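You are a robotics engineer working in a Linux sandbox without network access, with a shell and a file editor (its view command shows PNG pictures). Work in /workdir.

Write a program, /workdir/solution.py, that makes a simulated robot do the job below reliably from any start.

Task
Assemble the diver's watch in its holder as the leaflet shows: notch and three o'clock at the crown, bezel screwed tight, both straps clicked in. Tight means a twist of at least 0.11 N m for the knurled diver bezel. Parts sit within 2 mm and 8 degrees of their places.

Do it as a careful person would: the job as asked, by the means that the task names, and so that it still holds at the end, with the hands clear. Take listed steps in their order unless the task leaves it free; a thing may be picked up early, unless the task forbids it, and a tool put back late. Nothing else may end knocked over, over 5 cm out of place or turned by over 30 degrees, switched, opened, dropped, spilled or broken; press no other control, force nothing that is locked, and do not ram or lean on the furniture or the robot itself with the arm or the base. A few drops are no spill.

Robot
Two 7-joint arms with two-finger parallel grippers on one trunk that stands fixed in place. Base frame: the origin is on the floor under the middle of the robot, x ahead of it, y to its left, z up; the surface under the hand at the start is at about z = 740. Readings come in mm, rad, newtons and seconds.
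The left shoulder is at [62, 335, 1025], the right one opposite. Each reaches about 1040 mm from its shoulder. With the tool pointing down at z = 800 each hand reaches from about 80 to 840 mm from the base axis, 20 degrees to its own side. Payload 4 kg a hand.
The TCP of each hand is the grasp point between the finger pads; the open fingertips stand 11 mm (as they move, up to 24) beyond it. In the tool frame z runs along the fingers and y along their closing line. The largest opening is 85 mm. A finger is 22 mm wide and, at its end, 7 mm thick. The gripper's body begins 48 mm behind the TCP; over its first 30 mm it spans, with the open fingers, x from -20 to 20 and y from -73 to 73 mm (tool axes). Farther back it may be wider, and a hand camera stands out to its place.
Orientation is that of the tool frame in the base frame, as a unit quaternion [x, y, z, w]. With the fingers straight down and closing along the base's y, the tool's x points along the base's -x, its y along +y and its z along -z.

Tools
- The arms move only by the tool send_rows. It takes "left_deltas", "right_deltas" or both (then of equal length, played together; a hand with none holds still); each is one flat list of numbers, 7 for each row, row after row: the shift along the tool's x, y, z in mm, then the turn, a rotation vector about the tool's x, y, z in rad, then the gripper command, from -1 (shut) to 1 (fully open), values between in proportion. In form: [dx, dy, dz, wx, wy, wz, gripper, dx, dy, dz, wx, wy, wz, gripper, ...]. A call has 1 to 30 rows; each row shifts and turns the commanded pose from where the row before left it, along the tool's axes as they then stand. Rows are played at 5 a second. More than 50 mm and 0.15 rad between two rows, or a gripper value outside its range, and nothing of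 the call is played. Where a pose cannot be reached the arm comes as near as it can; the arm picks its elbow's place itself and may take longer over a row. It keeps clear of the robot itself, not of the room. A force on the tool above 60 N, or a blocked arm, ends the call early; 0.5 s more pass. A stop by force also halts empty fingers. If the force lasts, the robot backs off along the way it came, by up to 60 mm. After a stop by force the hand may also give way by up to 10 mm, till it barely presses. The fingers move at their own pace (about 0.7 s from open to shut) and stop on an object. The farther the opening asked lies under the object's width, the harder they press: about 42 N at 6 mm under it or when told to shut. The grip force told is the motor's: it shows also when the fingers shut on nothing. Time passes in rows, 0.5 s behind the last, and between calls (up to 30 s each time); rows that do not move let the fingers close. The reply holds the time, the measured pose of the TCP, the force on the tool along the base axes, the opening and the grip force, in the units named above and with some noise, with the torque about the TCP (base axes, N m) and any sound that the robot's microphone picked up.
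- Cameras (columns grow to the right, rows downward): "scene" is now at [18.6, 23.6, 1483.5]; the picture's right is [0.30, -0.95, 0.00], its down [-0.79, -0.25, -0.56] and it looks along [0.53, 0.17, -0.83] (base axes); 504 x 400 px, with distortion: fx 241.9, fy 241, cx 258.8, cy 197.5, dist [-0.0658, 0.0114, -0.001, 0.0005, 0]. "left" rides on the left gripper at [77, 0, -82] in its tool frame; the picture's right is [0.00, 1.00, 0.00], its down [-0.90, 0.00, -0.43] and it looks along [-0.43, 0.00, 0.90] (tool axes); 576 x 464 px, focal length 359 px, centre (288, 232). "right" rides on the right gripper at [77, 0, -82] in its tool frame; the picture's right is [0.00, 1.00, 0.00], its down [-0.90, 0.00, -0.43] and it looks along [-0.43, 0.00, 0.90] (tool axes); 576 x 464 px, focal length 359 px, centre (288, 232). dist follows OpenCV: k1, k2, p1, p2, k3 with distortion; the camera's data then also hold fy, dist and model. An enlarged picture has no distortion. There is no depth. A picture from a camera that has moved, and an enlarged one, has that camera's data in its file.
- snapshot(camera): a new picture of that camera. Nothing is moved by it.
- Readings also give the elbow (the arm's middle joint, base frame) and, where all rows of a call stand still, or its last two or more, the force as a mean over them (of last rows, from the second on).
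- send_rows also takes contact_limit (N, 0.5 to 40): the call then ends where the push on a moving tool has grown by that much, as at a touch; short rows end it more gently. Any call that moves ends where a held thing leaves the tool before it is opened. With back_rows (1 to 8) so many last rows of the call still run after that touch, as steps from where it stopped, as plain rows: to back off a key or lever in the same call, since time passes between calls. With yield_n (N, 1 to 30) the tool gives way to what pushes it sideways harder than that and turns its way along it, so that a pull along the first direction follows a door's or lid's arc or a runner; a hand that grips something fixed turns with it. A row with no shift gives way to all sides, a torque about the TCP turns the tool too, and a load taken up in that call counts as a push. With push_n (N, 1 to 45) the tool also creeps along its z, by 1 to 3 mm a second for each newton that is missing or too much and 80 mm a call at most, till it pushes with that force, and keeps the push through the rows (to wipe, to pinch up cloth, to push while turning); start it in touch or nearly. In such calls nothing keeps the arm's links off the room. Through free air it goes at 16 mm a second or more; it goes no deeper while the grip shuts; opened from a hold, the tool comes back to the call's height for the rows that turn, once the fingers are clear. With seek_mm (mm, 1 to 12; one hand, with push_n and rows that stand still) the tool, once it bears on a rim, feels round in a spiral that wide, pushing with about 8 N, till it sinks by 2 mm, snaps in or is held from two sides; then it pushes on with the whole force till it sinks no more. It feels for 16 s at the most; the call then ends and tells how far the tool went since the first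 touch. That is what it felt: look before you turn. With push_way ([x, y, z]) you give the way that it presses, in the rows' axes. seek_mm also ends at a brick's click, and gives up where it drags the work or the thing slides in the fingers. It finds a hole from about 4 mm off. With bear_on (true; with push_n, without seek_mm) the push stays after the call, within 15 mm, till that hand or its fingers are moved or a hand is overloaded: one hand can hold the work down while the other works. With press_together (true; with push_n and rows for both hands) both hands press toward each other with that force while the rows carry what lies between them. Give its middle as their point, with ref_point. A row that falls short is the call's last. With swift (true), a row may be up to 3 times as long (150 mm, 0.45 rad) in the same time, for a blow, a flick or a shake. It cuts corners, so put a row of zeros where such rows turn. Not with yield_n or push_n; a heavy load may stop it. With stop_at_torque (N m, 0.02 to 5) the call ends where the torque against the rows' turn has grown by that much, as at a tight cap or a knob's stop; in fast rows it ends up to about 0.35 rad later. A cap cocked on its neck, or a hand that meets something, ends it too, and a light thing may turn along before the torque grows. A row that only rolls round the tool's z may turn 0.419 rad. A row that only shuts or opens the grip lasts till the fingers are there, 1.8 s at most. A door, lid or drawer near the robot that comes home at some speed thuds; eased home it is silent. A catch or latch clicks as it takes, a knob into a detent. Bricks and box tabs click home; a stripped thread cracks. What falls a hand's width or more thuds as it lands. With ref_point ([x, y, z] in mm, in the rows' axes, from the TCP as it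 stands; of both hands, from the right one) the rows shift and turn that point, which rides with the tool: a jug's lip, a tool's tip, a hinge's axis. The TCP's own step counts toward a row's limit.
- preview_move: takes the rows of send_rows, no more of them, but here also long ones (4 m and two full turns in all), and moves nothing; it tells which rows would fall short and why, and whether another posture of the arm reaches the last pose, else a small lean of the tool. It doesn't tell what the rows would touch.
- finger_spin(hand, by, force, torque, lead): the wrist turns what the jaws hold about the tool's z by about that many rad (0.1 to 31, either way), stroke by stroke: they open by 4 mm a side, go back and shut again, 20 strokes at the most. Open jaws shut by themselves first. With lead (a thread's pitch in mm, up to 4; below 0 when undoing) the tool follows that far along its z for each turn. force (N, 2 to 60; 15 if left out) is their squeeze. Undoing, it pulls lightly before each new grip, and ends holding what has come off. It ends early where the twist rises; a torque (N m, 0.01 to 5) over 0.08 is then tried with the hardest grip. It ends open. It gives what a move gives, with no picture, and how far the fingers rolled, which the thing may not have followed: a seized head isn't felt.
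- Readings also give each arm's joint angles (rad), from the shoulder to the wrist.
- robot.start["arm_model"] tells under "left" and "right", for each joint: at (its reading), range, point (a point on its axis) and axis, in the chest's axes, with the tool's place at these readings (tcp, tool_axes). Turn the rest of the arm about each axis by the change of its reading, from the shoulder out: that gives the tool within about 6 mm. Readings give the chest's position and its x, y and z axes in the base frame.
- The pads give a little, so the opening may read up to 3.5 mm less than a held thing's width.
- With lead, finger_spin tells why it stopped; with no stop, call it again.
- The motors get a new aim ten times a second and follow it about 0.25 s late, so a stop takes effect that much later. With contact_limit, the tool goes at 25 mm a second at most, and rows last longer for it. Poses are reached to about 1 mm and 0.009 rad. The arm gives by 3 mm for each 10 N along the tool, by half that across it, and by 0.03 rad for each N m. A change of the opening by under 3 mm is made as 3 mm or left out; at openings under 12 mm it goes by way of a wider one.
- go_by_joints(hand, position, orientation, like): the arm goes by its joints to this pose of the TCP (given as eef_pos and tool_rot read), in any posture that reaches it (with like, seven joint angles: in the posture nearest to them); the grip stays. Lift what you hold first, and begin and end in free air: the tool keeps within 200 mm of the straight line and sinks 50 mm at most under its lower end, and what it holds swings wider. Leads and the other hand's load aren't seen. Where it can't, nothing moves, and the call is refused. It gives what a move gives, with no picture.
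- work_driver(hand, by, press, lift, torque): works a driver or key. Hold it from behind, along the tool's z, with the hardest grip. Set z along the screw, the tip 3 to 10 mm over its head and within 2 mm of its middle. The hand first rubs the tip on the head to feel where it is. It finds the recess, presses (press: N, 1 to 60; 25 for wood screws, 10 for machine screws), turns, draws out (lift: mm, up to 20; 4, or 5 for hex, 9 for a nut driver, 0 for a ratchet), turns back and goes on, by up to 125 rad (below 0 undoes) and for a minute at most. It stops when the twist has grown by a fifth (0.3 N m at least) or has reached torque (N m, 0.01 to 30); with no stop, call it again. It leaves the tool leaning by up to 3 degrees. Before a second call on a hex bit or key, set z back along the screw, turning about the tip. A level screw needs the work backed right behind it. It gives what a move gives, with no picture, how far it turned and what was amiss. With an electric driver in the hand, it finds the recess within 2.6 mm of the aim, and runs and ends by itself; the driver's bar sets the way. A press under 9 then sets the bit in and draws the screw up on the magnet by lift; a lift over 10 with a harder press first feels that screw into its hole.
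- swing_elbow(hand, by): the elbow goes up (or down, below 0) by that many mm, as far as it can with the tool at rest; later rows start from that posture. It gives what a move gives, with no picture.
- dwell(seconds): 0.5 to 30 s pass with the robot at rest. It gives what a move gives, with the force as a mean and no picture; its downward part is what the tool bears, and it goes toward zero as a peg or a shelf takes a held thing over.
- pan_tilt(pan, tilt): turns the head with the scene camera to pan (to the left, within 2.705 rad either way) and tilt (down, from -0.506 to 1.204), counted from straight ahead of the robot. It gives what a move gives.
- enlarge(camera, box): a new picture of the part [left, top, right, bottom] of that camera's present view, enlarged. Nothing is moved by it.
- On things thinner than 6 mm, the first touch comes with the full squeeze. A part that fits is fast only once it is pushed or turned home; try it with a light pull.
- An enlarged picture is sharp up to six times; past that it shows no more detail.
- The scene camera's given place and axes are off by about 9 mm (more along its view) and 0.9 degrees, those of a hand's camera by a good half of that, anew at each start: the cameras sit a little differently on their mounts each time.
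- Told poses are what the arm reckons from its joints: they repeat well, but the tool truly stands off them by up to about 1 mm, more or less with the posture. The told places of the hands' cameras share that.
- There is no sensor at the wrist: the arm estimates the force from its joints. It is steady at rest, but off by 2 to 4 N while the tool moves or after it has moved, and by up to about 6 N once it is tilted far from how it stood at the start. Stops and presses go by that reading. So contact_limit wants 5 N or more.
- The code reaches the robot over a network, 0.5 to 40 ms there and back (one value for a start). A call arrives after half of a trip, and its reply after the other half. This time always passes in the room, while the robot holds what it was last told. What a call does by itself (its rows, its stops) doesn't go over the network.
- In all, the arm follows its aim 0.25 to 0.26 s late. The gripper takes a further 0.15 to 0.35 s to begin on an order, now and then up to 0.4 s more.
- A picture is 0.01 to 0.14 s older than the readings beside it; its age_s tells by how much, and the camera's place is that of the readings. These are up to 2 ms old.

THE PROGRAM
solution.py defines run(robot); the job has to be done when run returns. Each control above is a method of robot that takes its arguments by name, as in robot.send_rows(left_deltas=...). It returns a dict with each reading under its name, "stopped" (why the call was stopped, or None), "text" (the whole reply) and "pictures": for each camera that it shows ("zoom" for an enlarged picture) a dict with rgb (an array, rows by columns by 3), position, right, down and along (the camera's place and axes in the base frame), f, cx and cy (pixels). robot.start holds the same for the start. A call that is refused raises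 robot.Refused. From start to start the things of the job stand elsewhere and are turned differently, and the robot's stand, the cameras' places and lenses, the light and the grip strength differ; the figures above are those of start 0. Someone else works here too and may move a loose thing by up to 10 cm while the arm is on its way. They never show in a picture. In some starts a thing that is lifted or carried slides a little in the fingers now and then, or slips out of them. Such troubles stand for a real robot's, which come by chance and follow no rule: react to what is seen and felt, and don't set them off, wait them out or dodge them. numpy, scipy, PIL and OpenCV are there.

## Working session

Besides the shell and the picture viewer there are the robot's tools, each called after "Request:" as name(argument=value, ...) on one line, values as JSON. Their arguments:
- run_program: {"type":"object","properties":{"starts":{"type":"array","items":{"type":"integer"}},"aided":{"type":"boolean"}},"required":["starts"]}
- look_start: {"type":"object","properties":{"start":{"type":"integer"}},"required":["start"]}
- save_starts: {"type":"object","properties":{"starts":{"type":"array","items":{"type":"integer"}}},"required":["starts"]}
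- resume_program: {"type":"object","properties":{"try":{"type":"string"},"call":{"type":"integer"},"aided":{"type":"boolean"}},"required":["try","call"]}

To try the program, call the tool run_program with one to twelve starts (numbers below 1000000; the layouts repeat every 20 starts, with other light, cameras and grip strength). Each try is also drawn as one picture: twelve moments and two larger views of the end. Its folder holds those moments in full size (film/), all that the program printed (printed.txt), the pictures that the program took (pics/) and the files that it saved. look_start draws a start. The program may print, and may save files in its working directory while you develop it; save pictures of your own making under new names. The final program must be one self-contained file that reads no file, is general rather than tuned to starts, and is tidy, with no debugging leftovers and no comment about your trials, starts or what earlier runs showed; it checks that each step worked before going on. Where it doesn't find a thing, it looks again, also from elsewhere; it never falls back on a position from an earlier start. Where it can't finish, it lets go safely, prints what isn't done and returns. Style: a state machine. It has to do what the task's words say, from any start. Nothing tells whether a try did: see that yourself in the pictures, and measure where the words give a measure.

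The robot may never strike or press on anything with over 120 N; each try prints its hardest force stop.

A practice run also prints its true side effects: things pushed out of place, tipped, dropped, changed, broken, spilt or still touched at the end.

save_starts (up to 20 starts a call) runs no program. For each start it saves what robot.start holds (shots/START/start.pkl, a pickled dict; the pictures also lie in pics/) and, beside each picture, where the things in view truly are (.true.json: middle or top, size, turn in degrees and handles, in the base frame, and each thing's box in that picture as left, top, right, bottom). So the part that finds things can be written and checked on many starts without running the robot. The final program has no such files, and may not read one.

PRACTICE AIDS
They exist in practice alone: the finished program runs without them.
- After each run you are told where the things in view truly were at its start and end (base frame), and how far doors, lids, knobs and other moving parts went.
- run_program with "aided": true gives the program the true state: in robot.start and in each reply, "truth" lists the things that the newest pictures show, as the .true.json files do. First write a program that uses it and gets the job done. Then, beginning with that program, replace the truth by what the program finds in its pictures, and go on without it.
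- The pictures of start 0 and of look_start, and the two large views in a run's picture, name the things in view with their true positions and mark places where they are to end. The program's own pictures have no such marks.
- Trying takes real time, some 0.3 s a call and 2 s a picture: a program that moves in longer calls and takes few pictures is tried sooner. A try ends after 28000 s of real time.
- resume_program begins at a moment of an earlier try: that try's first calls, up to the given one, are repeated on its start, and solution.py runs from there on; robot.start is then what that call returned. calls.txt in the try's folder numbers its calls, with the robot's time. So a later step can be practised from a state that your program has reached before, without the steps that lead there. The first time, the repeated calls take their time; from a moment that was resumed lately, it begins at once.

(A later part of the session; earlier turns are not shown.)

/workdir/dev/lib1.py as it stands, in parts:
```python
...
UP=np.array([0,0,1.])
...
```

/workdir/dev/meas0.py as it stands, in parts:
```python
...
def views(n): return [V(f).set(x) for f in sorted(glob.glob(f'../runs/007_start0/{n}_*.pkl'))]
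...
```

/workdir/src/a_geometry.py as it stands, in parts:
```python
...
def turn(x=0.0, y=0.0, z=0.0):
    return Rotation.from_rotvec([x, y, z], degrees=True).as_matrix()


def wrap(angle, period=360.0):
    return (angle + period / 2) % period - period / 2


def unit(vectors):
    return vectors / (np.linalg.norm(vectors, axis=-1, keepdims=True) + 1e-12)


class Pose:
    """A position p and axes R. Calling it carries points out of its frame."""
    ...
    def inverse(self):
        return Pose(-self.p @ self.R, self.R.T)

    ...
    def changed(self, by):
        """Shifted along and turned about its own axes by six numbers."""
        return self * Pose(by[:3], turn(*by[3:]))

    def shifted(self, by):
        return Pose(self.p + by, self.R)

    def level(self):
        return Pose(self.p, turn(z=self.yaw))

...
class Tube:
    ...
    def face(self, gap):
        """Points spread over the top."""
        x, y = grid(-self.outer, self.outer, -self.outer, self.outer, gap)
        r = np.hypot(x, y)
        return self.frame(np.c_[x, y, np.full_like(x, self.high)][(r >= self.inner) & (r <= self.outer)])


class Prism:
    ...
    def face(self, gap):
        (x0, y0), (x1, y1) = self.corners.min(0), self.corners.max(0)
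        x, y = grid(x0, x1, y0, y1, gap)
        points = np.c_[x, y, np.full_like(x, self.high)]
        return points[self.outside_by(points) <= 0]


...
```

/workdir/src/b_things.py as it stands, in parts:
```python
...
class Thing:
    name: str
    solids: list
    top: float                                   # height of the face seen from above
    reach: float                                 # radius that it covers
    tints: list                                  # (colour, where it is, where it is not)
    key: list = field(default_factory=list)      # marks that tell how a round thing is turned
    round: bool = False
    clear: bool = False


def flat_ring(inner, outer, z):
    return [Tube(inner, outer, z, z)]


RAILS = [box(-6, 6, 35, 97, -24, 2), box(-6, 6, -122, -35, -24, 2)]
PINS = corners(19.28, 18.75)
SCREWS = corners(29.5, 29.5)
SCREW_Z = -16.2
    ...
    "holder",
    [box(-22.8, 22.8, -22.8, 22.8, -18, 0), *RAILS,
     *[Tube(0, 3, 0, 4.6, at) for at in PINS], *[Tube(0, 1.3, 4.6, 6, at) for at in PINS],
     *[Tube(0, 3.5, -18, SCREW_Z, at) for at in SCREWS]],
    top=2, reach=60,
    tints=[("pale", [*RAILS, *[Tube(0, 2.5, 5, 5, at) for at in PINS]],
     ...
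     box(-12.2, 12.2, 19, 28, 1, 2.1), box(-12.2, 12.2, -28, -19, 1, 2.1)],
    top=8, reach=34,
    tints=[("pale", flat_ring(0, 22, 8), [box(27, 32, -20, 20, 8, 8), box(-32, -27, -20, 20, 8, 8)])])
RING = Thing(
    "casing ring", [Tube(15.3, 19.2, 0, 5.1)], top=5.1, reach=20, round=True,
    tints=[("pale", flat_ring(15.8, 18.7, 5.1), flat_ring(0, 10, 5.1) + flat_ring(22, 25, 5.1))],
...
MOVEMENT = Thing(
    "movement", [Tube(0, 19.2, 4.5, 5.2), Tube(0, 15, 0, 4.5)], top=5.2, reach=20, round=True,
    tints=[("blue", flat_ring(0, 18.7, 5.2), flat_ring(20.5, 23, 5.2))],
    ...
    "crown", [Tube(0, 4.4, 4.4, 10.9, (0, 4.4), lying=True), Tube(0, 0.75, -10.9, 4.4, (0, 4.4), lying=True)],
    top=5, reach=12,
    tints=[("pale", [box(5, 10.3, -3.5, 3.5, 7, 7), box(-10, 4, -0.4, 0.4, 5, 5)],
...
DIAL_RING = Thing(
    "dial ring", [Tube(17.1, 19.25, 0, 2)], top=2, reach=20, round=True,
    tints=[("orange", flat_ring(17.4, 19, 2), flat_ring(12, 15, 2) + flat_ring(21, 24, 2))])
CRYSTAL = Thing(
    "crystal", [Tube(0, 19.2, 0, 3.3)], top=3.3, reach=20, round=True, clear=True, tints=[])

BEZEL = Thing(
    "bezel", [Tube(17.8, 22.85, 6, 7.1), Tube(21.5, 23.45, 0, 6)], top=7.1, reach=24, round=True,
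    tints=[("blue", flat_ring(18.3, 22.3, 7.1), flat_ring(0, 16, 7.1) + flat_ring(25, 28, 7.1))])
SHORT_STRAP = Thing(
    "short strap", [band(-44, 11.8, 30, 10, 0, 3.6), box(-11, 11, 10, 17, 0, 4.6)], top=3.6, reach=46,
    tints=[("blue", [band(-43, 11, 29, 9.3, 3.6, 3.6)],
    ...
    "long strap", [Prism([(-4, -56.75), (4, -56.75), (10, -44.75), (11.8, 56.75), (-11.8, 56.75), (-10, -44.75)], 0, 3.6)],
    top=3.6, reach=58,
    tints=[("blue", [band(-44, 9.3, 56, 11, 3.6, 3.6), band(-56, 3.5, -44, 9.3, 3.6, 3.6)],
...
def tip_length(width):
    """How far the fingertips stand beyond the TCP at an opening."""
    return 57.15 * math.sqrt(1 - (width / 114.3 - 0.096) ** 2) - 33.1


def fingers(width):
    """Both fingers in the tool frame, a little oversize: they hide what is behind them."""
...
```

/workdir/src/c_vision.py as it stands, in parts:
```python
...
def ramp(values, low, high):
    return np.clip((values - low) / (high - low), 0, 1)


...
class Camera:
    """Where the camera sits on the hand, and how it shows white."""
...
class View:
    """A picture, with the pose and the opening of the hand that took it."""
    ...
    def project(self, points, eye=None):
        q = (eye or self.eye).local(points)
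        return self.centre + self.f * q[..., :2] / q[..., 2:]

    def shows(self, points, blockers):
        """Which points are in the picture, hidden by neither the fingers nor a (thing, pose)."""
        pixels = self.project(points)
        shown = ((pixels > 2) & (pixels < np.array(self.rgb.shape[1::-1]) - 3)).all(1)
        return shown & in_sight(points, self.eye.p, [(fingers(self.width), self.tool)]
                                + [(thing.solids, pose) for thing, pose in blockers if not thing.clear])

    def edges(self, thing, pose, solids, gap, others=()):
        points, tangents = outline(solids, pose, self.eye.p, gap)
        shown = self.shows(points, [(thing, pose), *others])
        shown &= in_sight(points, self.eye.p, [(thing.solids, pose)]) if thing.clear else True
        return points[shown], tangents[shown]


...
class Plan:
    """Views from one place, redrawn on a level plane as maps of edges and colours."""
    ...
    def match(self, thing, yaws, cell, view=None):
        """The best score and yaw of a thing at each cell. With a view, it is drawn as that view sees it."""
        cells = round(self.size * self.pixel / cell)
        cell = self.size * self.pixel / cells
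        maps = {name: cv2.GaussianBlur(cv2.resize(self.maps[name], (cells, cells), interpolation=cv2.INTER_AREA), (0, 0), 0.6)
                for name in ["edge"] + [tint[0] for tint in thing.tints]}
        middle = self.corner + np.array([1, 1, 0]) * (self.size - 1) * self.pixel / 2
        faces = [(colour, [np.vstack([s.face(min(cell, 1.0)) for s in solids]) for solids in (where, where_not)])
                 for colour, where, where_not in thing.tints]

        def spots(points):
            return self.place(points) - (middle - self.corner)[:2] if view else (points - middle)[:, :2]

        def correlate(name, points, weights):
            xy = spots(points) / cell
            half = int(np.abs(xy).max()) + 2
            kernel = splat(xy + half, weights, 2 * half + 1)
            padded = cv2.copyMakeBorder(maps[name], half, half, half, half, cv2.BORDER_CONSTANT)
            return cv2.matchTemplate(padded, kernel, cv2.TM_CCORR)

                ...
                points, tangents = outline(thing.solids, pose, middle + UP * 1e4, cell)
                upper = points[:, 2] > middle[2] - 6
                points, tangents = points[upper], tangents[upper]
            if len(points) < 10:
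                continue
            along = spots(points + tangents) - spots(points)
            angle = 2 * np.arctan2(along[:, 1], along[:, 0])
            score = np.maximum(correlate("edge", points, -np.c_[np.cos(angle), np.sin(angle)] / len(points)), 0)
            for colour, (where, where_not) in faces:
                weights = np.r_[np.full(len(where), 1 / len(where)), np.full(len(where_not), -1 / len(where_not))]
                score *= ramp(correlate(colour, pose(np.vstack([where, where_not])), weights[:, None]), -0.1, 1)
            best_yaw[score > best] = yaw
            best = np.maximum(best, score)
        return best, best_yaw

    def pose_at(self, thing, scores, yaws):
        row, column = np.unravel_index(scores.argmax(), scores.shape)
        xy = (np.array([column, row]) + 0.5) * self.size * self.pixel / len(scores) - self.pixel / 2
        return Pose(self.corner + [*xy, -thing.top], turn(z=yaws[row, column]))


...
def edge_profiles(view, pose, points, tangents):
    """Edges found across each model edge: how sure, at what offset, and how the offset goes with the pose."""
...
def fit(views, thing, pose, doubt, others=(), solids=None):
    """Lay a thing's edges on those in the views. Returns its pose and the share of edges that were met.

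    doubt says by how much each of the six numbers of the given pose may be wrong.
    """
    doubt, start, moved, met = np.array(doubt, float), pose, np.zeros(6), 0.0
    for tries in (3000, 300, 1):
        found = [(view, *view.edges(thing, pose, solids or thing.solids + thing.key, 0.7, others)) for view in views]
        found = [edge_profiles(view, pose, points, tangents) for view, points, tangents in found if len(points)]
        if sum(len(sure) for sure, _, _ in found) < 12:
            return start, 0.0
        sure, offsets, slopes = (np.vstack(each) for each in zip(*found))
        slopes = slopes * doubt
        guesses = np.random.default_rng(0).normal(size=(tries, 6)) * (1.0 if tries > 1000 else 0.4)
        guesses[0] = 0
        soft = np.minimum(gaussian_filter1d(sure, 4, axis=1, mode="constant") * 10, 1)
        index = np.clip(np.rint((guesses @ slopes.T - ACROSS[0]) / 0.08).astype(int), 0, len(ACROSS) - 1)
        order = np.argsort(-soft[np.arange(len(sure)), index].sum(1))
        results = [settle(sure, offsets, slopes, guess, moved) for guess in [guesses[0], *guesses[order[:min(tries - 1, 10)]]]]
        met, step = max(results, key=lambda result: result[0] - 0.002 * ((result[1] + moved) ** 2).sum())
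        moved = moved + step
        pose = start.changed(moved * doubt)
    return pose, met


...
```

```bash
cd /workdir; df -h . | tail -1; du -sh runs; ls runs/021_start0/pics | head -5; python3 - <<'EOF'
s=open('src/c_vision.py').read()
s=s.replace("""        guesses = np.random.default_rng(0).normal(size=(tries, 6)) * (1.0 if tries > 1000 else 0.4)
""","""        spread = np.linalg.cholesky(np.linalg.inv(np.eye(6) + slopes.T @ slopes / len(slopes) / stray ** 2))
        guesses = np.random.default_rng(0).normal(size=(tries, 6)) @ spread.T
""").replace("for tries in (3000, 300, 1):","for tries, stray in ((3000, 0.8), (300, 0.25), (1, 0.1)):")
s=s.replace("""            for colour, (where, where_not) in faces:
                weights = np.r_[np.full(len(where), 1 / len(where)), np.full(len(where_not), -1 / len(where_not))]
                score *= ramp(correlate(colour, pose(np.vstack([where, where_not])), weights[:, None]), -0.1, 1)
""","""            for colour, areas in faces:
                areas = [pose(area)[view.shows(pose(area), [])] if view else pose(area) for area in areas]
                weights = np.concatenate([np.full(len(area), sign / (len(area) + 1)) for area, sign in zip(areas, (1, -1))])
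                score *= ramp(correlate(colour, np.vstack(areas), weights[:, None]), -0.1, 1) if len(weights) else 0
""").replace("s.face(min(cell, 1.0))","s.face(max(0.8, cell * 0.7))")
s+='''def search(view, thing, guess, span, swing):
    """The best match within span mm and swing degrees of a guess, at the guess's height, and its score."""
    plan = Plan([view], guess([0, 0, thing.top]), span + thing.reach + 8, 0.3)
    yaws = guess.yaw + (np.zeros(1) if thing.round else np.arange(-swing, swing + 1, 3.0))
    scores, best_yaws = plan.match(thing, yaws, max(0.45, thing.reach / 70), view)
    off = (np.arange(len(scores)) + 0.5) * plan.size * plan.pixel / len(scores) - plan.size * plan.pixel / 2
    scores[np.hypot(off, off[:, None]) > span] = 0
    return plan.pose_at(thing, scores, best_yaws), scores.max()


def crossing(eyes, points):
    """Where the lines of sight from eyes to points meet, and by how much they miss."""
    across = [np.eye(3) - np.outer(d, d) for d in unit(np.array(points) - eyes)]
    point = np.linalg.solve(sum(across), sum(a @ eye for a, eye in zip(across, eyes)))
    return point, sum(np.linalg.norm(a @ (point - eye)) for a, eye in zip(across, eyes))


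def turned_to_key(views, thing, pose):
    """A round thing's pose, turned so that its key marks lie on those in the views."""
    yaws, scores = np.arange(-180, 180, 1.0), 0
    for view in views:
        for mark in thing.key:
            points, tangents = mark.edges(UP, 0.4)
            turns = Rotation.from_euler("z", yaws[:, None], degrees=True).as_matrix()
            points, tangents = (np.einsum("yij,nj->yni", turns, v).reshape(-1, 3) for v in (points, tangents))
            sure, offsets, _ = edge_profiles(view, pose, pose(points), tangents @ pose.R.T)
            scores += (sure * np.exp(-0.5 * (offsets / 0.25) ** 2)).max(1).reshape(len(yaws), -1).sum(1)
    return pose.changed([0, 0, 0, 0, 0, yaws[np.argmax(scores)]])


def survey(views, things, middle, taken):
    """Likely places of each thing in a wide view, best first. taken lists (thing, pose) that are known."""
    plan, taken, places = Plan(views, middle, 370, 0.45), list(taken), {}
    for thing in things:
        count = 1 if thing.round else 48 if thing.reach < 20 else 90
        scores, yaws = plan.match(thing, np.arange(count) * 360 / count, max(0.8, thing.reach / 28))
        along = (np.arange(len(scores)) + 0.5) * plan.size * plan.pixel / len(scores)
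        cells = plan.corner + np.dstack([*np.meshgrid(along, along), np.zeros_like(scores)])
        for other, pose in taken:
            local = np.abs(pose.level().local(cells))
            (x, y), rounded = other.covers, other.round
            scores[np.hypot(local[..., 0], local[..., 1]) < x if rounded else (local[..., 0] < x) & (local[..., 1] < y)] = 0
        places[thing] = []
        while len(places[thing]) < 3 and scores.max() > 0.5 * thing.plain:
            pose = plan.pose_at(thing, scores, yaws)
            if not places[thing] and scores.max() > thing.plain:
                taken.append((thing, pose))
            places[thing].append(pose)
            scores[np.hypot(*(cells - pose.p)[..., :2].T).T < thing.reach] = 0
    return places


def calibrate(camera, told, holder, sightings):
    """The camera's mount and the holder's pose that explain best where the holder showed in each view."""
    marks = np.array([(*at, 4.6) for at in PINS] + [(*at, SCREW_Z) for at in SCREWS])
    doubt = np.array([6, 6, 6, 0.6, 0.6, 0.6, 30, 30, 6, 0.05, 0.05, 10])

    def misses(x):
        mount, points = told.changed(x[:6]), holder.changed(x[6:])(marks)
        return np.concatenate([(view.project(points, view.tool * mount) - view.project(seen(marks), eye)).ravel()
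                               * eye.local(points)[:, 2].repeat(2) / view.f / 0.15
                               for view, eye, seen in sightings] + [x / doubt])

    best = least_squares(misses, np.zeros(12), loss="soft_l1", x_scale=doubt)
    camera.mount = told.changed(best.x[:6])
    return holder.changed(best.x[6:]), 0.15 * np.abs(best.fun[:-12]).mean()


'''
open('src/c_vision.py','w').write(s)
s=open('src/b_things.py').read()
s=s.replace("""    reach: float                                 # radius that it covers
""","""    covers: tuple                                # half its extent along x and y
    plain: float                                 # score above which a match is taken seriously
""").replace("""    clear: bool = False
""","""    clear: bool = False

    @property
    def reach(self):
        return max(self.covers)
""")
for a,b in [("top=2, reach=60,","top=2, covers=(38, 60), plain=0.06,"),("top=8, reach=34,","top=8, covers=(26, 32), plain=0.28,"),("top=5.1, reach=20,","top=5.1, covers=(21, 21), plain=0.35,"),("top=5.2, reach=20,","top=5.2, covers=(21, 21), plain=0.22,"),("top=5, reach=12,","top=5, covers=(12, 6), plain=0.2,"),("top=2, reach=20,","top=2, covers=(21, 21), plain=0.25,"),("top=3.3, reach=20,","top=3.3, covers=(21, 21), plain=0.45,"),("top=7.1, reach=24,","top=7.1, covers=(25, 25), plain=0.3,"),("top=3.6, reach=46,","top=3.6, covers=(14, 47), plain=0.3,"),("top=3.6, reach=58,","top=3.6, covers=(14, 59), plain=0.33,")]:
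    assert a in s,a; s=s.replace(a,b)
s=s.replace("[box(-22.8, 22.8, -22.8, 22.8, -18, 0), *RAILS,","[box(-22.6, 22.6, -22.6, 22.6, -18, 0), box(-35, 35, -35, 35, -24, -18), *RAILS,")
open('src/b_things.py','w').write(s)
EOF
cat > src/d_arm.py <<'EOF'
# ---------------------------------------------------------------- the arm

DOWN = np.diag([1.0, -1.0, -1.0])      # fingers down, the camera on the side of +x
UPRIGHT_REACH = 705.0                  # farther from the shoulder than this, the hand has to lean
WRIST_TO_TIPS = 330.0
SMALL_STEP = 2.3                       # the shortest step that the arm follows well


class Trouble(Exception):
    """Something did not go as planned."""


def bearing(pose):
    """To which side of the hand the camera stands, within the range that the wrist can turn through."""
    return wrap(pose.yaw - 5) + 5


class Arm:
    """The left arm with its gripper and camera. Keeps track of the pose that it has commanded."""

    def __init__(self, robot):
        self.robot, self.reading, self.heard = robot, robot.start, ""
        self.aim = self.tool
        self.opening = min(self.width, 85.0)
        chest = Pose(robot.start["chest position"], np.array(robot.start["chest axes"]).T)
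        self.shoulder = chest(robot.start["arm_model"]["left"]["point"][1])
        self.told_mount = self.tool.inverse() * self.camera_of(robot.start["pictures"]["left"])
        self.camera = Camera(self.told_mount)

    @staticmethod
    def camera_of(picture):
        axes = np.c_[picture["right"], picture["down"], picture["along"]]
        return Pose(picture["position"], Rotation.from_matrix(axes).as_matrix())

    @property
    def tool(self):
        return Pose(self.reading["left_eef_pos"], Rotation.from_quat(self.reading["left_tool_rot"]).as_matrix())

    @property
    def width(self):
        return self.reading["left_width"]

    @property
    def tips(self):
        return self.tool([0, 0, tip_length(self.width)])

    @property
    def force(self):
        return np.array(self.reading.get("left_mean force", self.reading["left_wrist_force"]))

    def call(self, control, **arguments):
        reply = getattr(self.robot, control)(**arguments)
        self.heard += "".join(line for line in reply["text"].splitlines() if line.startswith("heard"))
        if "left_eef_pos" in reply:
            self.reading = reply
        return reply

    def lean(self, point):
        """The turn that tips the fingers outwards as far as it takes to reach a point."""
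        away = (point - self.shoulder) * [1, 1, 0]
        angle = math.degrees(math.asin(np.clip((np.linalg.norm(away) - UPRIGHT_REACH) / WRIST_TO_TIPS, 0, 0.5)))
        return turn(*(angle * np.cross(unit(away), UP)))

    def over(self, tips, side, width):
        """The tool's pose with the fingertips at a point and the camera to that side."""
        return Pose(tips, self.lean(tips) @ turn(z=side) @ DOWN) * Pose((0, 0, -tip_length(width)))

    def rows_to(self, goal, step, turn_step):
        start, sides = self.aim, (bearing(self.aim), bearing(goal))
        first, last = turn(z=-sides[0]) @ start.R, turn(z=-sides[1]) @ goal.R
        nod = Rotation.from_matrix(last @ first.T).as_rotvec(degrees=True)
        count = math.ceil(max(np.linalg.norm(goal.p - start.p) / step,
                              math.hypot(sides[1] - sides[0], np.linalg.norm(nod)) / turn_step, 0.5))
        for share in np.arange(1, count + 1) / count:
            pose = Pose(start.p + share * (goal.p - start.p),
                        turn(z=sides[0] + share * (sides[1] - sides[0])) @ turn(*(share * nod)) @ first)
            change, self.aim = self.aim.inverse() * pose, pose
            yield [*change.p, *Rotation.from_matrix(change.R).as_rotvec()]

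    def move(self, *goals, step=35.0, turn_step=8.0, rest=1, may_stop=False, **options):
        """Go through the goals, then stand still for some rows. Tells whether the move was stopped."""
        rows = [row for goal in goals for row in self.rows_to(goal, step, turn_step)] + [[0] * 6] * rest
        for first in range(0, len(rows), 30):
            numbers = [float(v) for row in rows[first:first + 30] for v in (*row, self.opening / 42.5 - 1)]
            stopped = self.call("send_rows", left_deltas=numbers, **options)["stopped"]
            if stopped:
                self.aim = self.tool
                if may_stop:
                    return True
                raise Trouble(stopped)
        return False

    def shift(self, by, **options):
        return self.move(self.aim.shifted(by), **options)

    def relax(self):
        """Stop pushing: command the pose that the hand has."""
        self.move(Pose(self.tool.p, self.aim.R), step=4)

    def rise_to(self, z):
        """Straight up, gently at first, until the fingertips are at least that high."""
        missing = z - self.aim([0, 0, tip_length(self.width)])[2]
        if missing > 1:
            self.shift(UP * missing, step=6 if missing < 40 else 12, rest=0)

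    def open_to(self, width):
        if abs(width - self.opening) > 0.1:
            self.opening = float(np.clip(width, 0, 85))
            self.move(rest=3)

    def land(self, goal, within=0.3, back=UP):
        """Come to a pose exactly: each approach scatters a little, so repeat it until one is good."""
        tips = [0, 0, tip_length(self.width)]
        for attempt in range(12):
            self.move(goal.shifted(3 * back), goal, step=6)
            miss = self.tool(tips) - goal(tips)
            if math.hypot(*miss[:2]) < within * (1 + attempt / 12) and abs(miss[2]) < 0.4:
                return
            if np.linalg.norm(miss) > 4:
                break
            self.aim = self.aim.shifted(miss * max(0.3, 0.8 / (attempt + 1)))
        if np.linalg.norm(miss) > 1:
            raise Trouble("the hand does not get to its place")

    def feel(self, way, depth, limit):
        """Step along a way until the push has grown to the limit. Returns the push."""
        self.move(rest=2)
        idle, push, count = self.force, 0.0, math.ceil(depth / SMALL_STEP)
        for _ in range(count):
            self.shift(way * SMALL_STEP, rest=2)
            push = (idle - self.force) @ way
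            if push > limit:
                break
        return push

    def picture(self, left, top, width):
        rows, columns = self.robot.start["pictures"]["left"]["rgb"].shape[:2]
        height = width * rows / columns
        left, top = np.clip([left, top], 0, [columns - width, rows - height])
        box_ = [round(v) for v in (left, top, left + width, top + height)]
        picture = self.call("enlarge", camera="left", box=box_)["pictures"]["zoom"]
        axes = self.camera_of(picture).R @ self.told_mount.R.T
        return View(self.camera, picture, Pose(self.tool.p, axes), self.width)

    def look(self, point, size):
        """An enlarged picture that shows at least size mm round a point."""
        whole = self.robot.start["pictures"]["left"]
        rows, columns = whole["rgb"].shape[:2]
        x, y, depth = (self.tool * self.camera.mount).local(point)
        height = np.clip(whole["f"] * size / depth, rows / 6, rows)
        width = height * columns / rows
        return self.picture(whole["cx"] + whole["f"] * x / depth - width / 2,
                            whole["cy"] + whole["f"] * y / depth - height / 2, width)

    def look_down_from(self, eye):
        """Enlarged pictures that together show all there is under a place, bar the strip behind the fingers."""
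        self.opening = 85.0
        tool = Pose(eye, turn(z=-90) @ DOWN) * self.told_mount.inverse()
        self.rise_to(TABLE_Z + 120)
        self.move(tool, rest=2)
        rows, columns = self.robot.start["pictures"]["left"]["rgb"].shape[:2]
        return [self.picture(across * columns, down * rows, 0.38 * columns)
                for down in (0, 0.36) for across in (0, 0.31, 0.62)]

    def park_other_arm(self):
        """Take the right hand out of the way, to its own side."""
        pose = Pose(self.reading["right_eef_pos"], Rotation.from_quat(self.reading["right_tool_rot"]).as_matrix())
        way = np.array([0, min(0, -self.shoulder[1] - pose.p[1]), max(0, TABLE_Z + 280 - pose.p[2])])
        count = math.ceil(np.linalg.norm(way) / 35)
        if count:
            self.call("send_rows", right_deltas=[*map(float, way @ pose.R / count), 0, 0, 0, 1] * count)


EOF
```

```text
/dev/vda        252G  2.2G   80G   3% /
674M	runs
394_zoom.json
394_zoom.png
400_zoom.json
400_zoom.png
402_zoom.json
```

```bash
cd /workdir; ls; ls src dev; cat src/a_geometry.py src/b_things.py
```

```text
dev
pics
runs
shots
solution.py
src
start0
dev:
cal0.py
cal_start0_left.npy
e1.py
e10.py
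e11.py
e12.py
e13.py
e14.py
e15.py
e16.py
e2.py
e3.py
e4.py
e5.py
e6.py
e7.py
e8.py
e9.py
geo.py
lib0.py
lib1.py
meas0.py
meas1.py
mont.py
p2.py
p3.py
plane.py
t.py

src:
a_geometry.py
b_things.py
c_vision.py
d_arm.py
"""Assemble the diver's watch in its holder, with the left arm and its hand camera.

Lengths are in mm and angles in degrees. A part's own frame has its origin under
the part, x towards the crown, y towards twelve o'clock and z up.
"""
import math
from dataclasses import dataclass, field

import cv2
import numpy as np
from scipy.ndimage import gaussian_filter1d
from scipy.optimize import least_squares
from scipy.spatial.transform import Rotation

UP = np.array([0.0, 0.0, 1.0])
TABLE_Z = 740.0


# ---------------------------------------------------------------- geometry

def turn(x=0.0, y=0.0, z=0.0):
    return Rotation.from_rotvec([x, y, z], degrees=True).as_matrix()


def wrap(angle, period=360.0):
    return (angle + period / 2) % period - period / 2


def unit(vectors):
    return vectors / (np.linalg.norm(vectors, axis=-1, keepdims=True) + 1e-12)


class Pose:
    """A position p and axes R. Calling it carries points out of its frame."""

    def __init__(self, p=(0, 0, 0), R=np.eye(3)):
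        self.p = np.array(p, float)
        self.R = R

    def __call__(self, points):
        return np.asarray(points, float) @ self.R.T + self.p

    def __mul__(self, other):
        return Pose(self(other.p), self.R @ other.R)

    def inverse(self):
        return Pose(-self.p @ self.R, self.R.T)

    def local(self, points):
        return (np.asarray(points, float) - self.p) @ self.R

    def changed(self, by):
        """Shifted along and turned about its own axes by six numbers."""
        return self * Pose(by[:3], turn(*by[3:]))

    def shifted(self, by):
        return Pose(self.p + by, self.R)

    def level(self):
        return Pose(self.p, turn(z=self.yaw))

    @property
    def yaw(self):
        return math.degrees(math.atan2(self.R[1, 0], self.R[0, 0]))

    @property
    def tilt(self):
        return math.degrees(math.acos(min(1.0, abs(self.R[2, 2]))))


class Tube:
    """A ring or disc that stands along z, or lies along x."""

    def __init__(self, inner, outer, low, high, at=(0, 0), lying=False):
        self.inner, self.outer, self.low, self.high = inner, outer, low, high
        self.frame = Pose((0, *at), turn(y=90)) if lying else Pose((*at, 0))
        self.lying = lying

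    def contains(self, points):
        q = self.frame.local(points)
        r = np.hypot(q[..., 0], q[..., 1])
        return ((r < self.outer - 0.03) & (r > self.inner + 0.03 if self.inner else True)
                & (q[..., 2] > self.low + 0.03) & (q[..., 2] < self.high - 0.03))

    def edges(self, eye, gap):
        points, tangents = [], []
        for r in {self.inner, self.outer} - {0}:
            a = np.linspace(0, 2 * np.pi, max(12, round(2 * np.pi * r / gap)), endpoint=False)
            for z in {self.low, self.high}:
                points.append(np.c_[r * np.cos(a), r * np.sin(a), np.full_like(a, z)])
                tangents.append(np.c_[-np.sin(a), np.cos(a), 0 * a])
        e = self.frame.local(eye)
        if math.hypot(*e[:2]) > 2 * self.outer:
            z = np.arange(self.low + gap / 2, self.high, gap)
            for side in (-1, 1):
                a = math.atan2(e[1], e[0]) + side * math.acos(self.outer / math.hypot(*e[:2]))
                points.append(np.outer(z, UP) + [self.outer * math.cos(a), self.outer * math.sin(a), 0])
                tangents.append(np.tile(UP, (len(z), 1)))
        return self.frame(np.vstack(points)), np.vstack(tangents) @ self.frame.R.T

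    def face(self, gap):
        """Points spread over the top."""
        x, y = grid(-self.outer, self.outer, -self.outer, self.outer, gap)
        r = np.hypot(x, y)
        return self.frame(np.c_[x, y, np.full_like(x, self.high)][(r >= self.inner) & (r <= self.outer)])


class Prism:
    """An upright solid on a convex outline that runs anticlockwise."""

    def __init__(self, outline, low, high):
        self.corners, self.low, self.high = np.array(outline, float), low, high
        self.sides = np.roll(self.corners, -1, axis=0) - self.corners
        self.outward = unit(self.sides[:, ::-1] * [1, -1])

    def outside_by(self, points):
        return (points[..., :2] @ self.outward.T - (self.corners * self.outward).sum(1)).max(-1)

    def contains(self, points):
        z = points[..., 2]
        return (self.outside_by(points) < -0.03) & (z > self.low + 0.03) & (z < self.high - 0.03)

    def edges(self, eye, gap):
        points, tangents = [], []
        for corner, side in zip(self.corners, self.sides):
            n = round(np.linalg.norm(side) / gap)
            for z in {self.low, self.high}:
                points.append(np.r_[corner, z] + np.outer((np.arange(n) + 0.5) / max(n, 1), np.r_[side, 0]))
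                tangents.append(np.tile(unit(np.r_[side, 0]), (n, 1)))
        return np.vstack(points), np.vstack(tangents)

    def face(self, gap):
        (x0, y0), (x1, y1) = self.corners.min(0), self.corners.max(0)
        x, y = grid(x0, x1, y0, y1, gap)
        points = np.c_[x, y, np.full_like(x, self.high)]
        return points[self.outside_by(points) <= 0]


def grid(x0, x1, y0, y1, gap):
    def middles(a, b):
        n = max(1, round((b - a) / gap))
        return a + (np.arange(n) + 0.5) * (b - a) / n
    return [g.ravel() for g in np.meshgrid(middles(x0, x1), middles(y0, y1))]


def box(x0, x1, y0, y1, low, high):
    return Prism([(x0, y0), (x1, y0), (x1, y1), (x0, y1)], low, high)


def band(y0, half0, y1, half1, low, high):
    """A piece of strap from y0 to y1, with its half widths there."""
    return Prism([(-half0, y0), (half0, y0), (half1, y1), (-half1, y1)], low, high)


def stripe(bearing, r0, r1, width, z):
    """A flat radial mark, its bearing counted clockwise from twelve o'clock."""
    corners = box(-width / 2, width / 2, r0, r1, z, z).corners
    return Prism(corners @ turn(z=-bearing)[:2, :2].T, z, z)


def corners(x, y):
    return [(x, y), (-x, y), (-x, -y), (x, -y)]


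# ---------------------------------------------------------------- the things

@dataclass(eq=False)
class Thing:
    name: str
    solids: list
    top: float                                   # height of the face seen from above
    covers: tuple                                # half its extent along x and y
    plain: float                                 # score above which a match is taken seriously
    tints: list                                  # (colour, where it is, where it is not)
    key: list = field(default_factory=list)      # marks that tell how a round thing is turned
    round: bool = False
    clear: bool = False

    @property
    def reach(self):
        return max(self.covers)


def flat_ring(inner, outer, z):
    return [Tube(inner, outer, z, z)]


RAILS = [box(-6, 6, 35, 97, -24, 2), box(-6, 6, -122, -35, -24, 2)]
PINS = corners(19.28, 18.75)
SCREWS = corners(29.5, 29.5)
SCREW_Z = -16.2
HOLDER = Thing(
    "holder",
    [box(-22.6, 22.6, -22.6, 22.6, -18, 0), box(-35, 35, -35, 35, -24, -18), *RAILS,
     *[Tube(0, 3, 0, 4.6, at) for at in PINS], *[Tube(0, 1.3, 4.6, 6, at) for at in PINS],
     *[Tube(0, 3.5, -18, SCREW_Z, at) for at in SCREWS]],
    top=2, covers=(38, 60), plain=0.06,
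    tints=[("pale", [*RAILS, *[Tube(0, 2.5, 5, 5, at) for at in PINS]],
            [box(-14, 14, 6, 20, 0, 0), box(-14, 14, -20, -6, 0, 0), box(-6, 6, 103, 122, 2, 2),
             box(18, 24, -122, 97, 2, 2), box(-24, -18, -122, 97, 2, 2)])])

CASE = Thing(
    "case",
    [Tube(19.5, 21.4, 2, 10.7), Tube(20.15, 21.4, 10.7, 11.5), Tube(19.6, 23.6, 2.2, 7.2), Tube(0, 19.6, 0, 2),
     *[box(x - 1.45, x + 1.45, y - 6.5, y + 6.5, 1, 7.3) for x, y in corners(13.65, 23.5)],
     box(-12.2, 12.2, 19, 28, 1, 2.1), box(-12.2, 12.2, -28, -19, 1, 2.1)],
    top=8, covers=(26, 32), plain=0.28,
    tints=[("pale", flat_ring(0, 22, 8), [box(27, 32, -20, 20, 8, 8), box(-32, -27, -20, 20, 8, 8)])])

RING = Thing(
    "casing ring", [Tube(15.3, 19.2, 0, 5.1)], top=5.1, covers=(21, 21), plain=0.35, round=True,
    tints=[("pale", flat_ring(15.8, 18.7, 5.1), flat_ring(0, 10, 5.1) + flat_ring(22, 25, 5.1))],
    key=[box(15.3, 19.2, -3.35, 3.35, 5.1, 5.1)])

MOVEMENT = Thing(
    "movement", [Tube(0, 19.2, 4.5, 5.2), Tube(0, 15, 0, 4.5)], top=5.2, covers=(21, 21), plain=0.22, round=True,
    tints=[("blue", flat_ring(0, 18.7, 5.2), flat_ring(20.5, 23, 5.2))],
    key=[Prism([(0, 14.6), (1.9, 18.2), (-1.9, 18.2)], 5.2, 5.2),
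         *[stripe(30 * hour, 16.3, 18.3, 0.8, 5.2) for hour in range(1, 12)]])

CROWN = Thing(
    "crown", [Tube(0, 4.4, 4.4, 10.9, (0, 4.4), lying=True), Tube(0, 0.75, -10.9, 4.4, (0, 4.4), lying=True)],
    top=5, covers=(12, 6), plain=0.2,
    tints=[("pale", [box(5, 10.3, -3.5, 3.5, 7, 7), box(-10, 4, -0.4, 0.4, 5, 5)],
            [box(-10, 2.5, 2.5, 7, 5, 5), box(-10, 2.5, -7, -2.5, 5, 5), box(13, 16, -7, 7, 5, 5),
             box(3, 13, 7, 10, 5, 5), box(3, 13, -10, -7, 5, 5)])])

DIAL_RING = Thing(
    "dial ring", [Tube(17.1, 19.25, 0, 2)], top=2, covers=(21, 21), plain=0.25, round=True,
    tints=[("orange", flat_ring(17.4, 19, 2), flat_ring(12, 15, 2) + flat_ring(21, 24, 2))])

CRYSTAL = Thing(
    "crystal", [Tube(0, 19.2, 0, 3.3)], top=3.3, covers=(21, 21), plain=0.45, round=True, clear=True, tints=[])

BEZEL = Thing(
    "bezel", [Tube(17.8, 22.85, 6, 7.1), Tube(21.5, 23.45, 0, 6)], top=7.1, covers=(25, 25), plain=0.3, round=True,
    tints=[("blue", flat_ring(18.3, 22.3, 7.1), flat_ring(0, 16, 7.1) + flat_ring(25, 28, 7.1))])

SHORT_STRAP = Thing(
    "short strap", [band(-44, 11.8, 30, 10, 0, 3.6), box(-11, 11, 10, 17, 0, 4.6)], top=3.6, covers=(14, 47), plain=0.3,
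    tints=[("blue", [band(-43, 11, 29, 9.3, 3.6, 3.6)],
            [box(14, 18, -44, 30, 3.6, 3.6), box(-18, -14, -44, 30, 3.6, 3.6),
             box(-12, 12, -60, -46, 3.6, 3.6), box(-12, 12, 32, 46, 3.6, 3.6)])])

LONG_STRAP = Thing(
    "long strap", [Prism([(-4, -56.75), (4, -56.75), (10, -44.75), (11.8, 56.75), (-11.8, 56.75), (-10, -44.75)], 0, 3.6)],
    top=3.6, covers=(14, 59), plain=0.33,
    tints=[("blue", [band(-44, 9.3, 56, 11, 3.6, 3.6), band(-56, 3.5, -44, 9.3, 3.6, 3.6)],
            [box(14, 18, -57, 57, 3.6, 3.6), box(-18, -14, -57, 57, 3.6, 3.6),
             box(-12, 12, -66, -59, 3.6, 3.6), box(-12, 12, 59, 66, 3.6, 3.6)])])


def tip_length(width):
    """How far the fingertips stand beyond the TCP at an opening."""
    return 57.15 * math.sqrt(1 - (width / 114.3 - 0.096) ** 2) - 33.1


def fingers(width):
    """Both fingers in the tool frame, a little oversize: they hide what is behind them."""
    inner, tip = width / 2 - 0.3, tip_length(width) + 1.2
    return [solid for side in (-1, 1) for solid in (
        box(-11.6, 11.6, *sorted((side * inner, side * (inner + 8.5))), -80, tip),
        box(-15, 15, *sorted((side * (inner + 5), side * (inner + 35))), -80, tip - 30))]
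```

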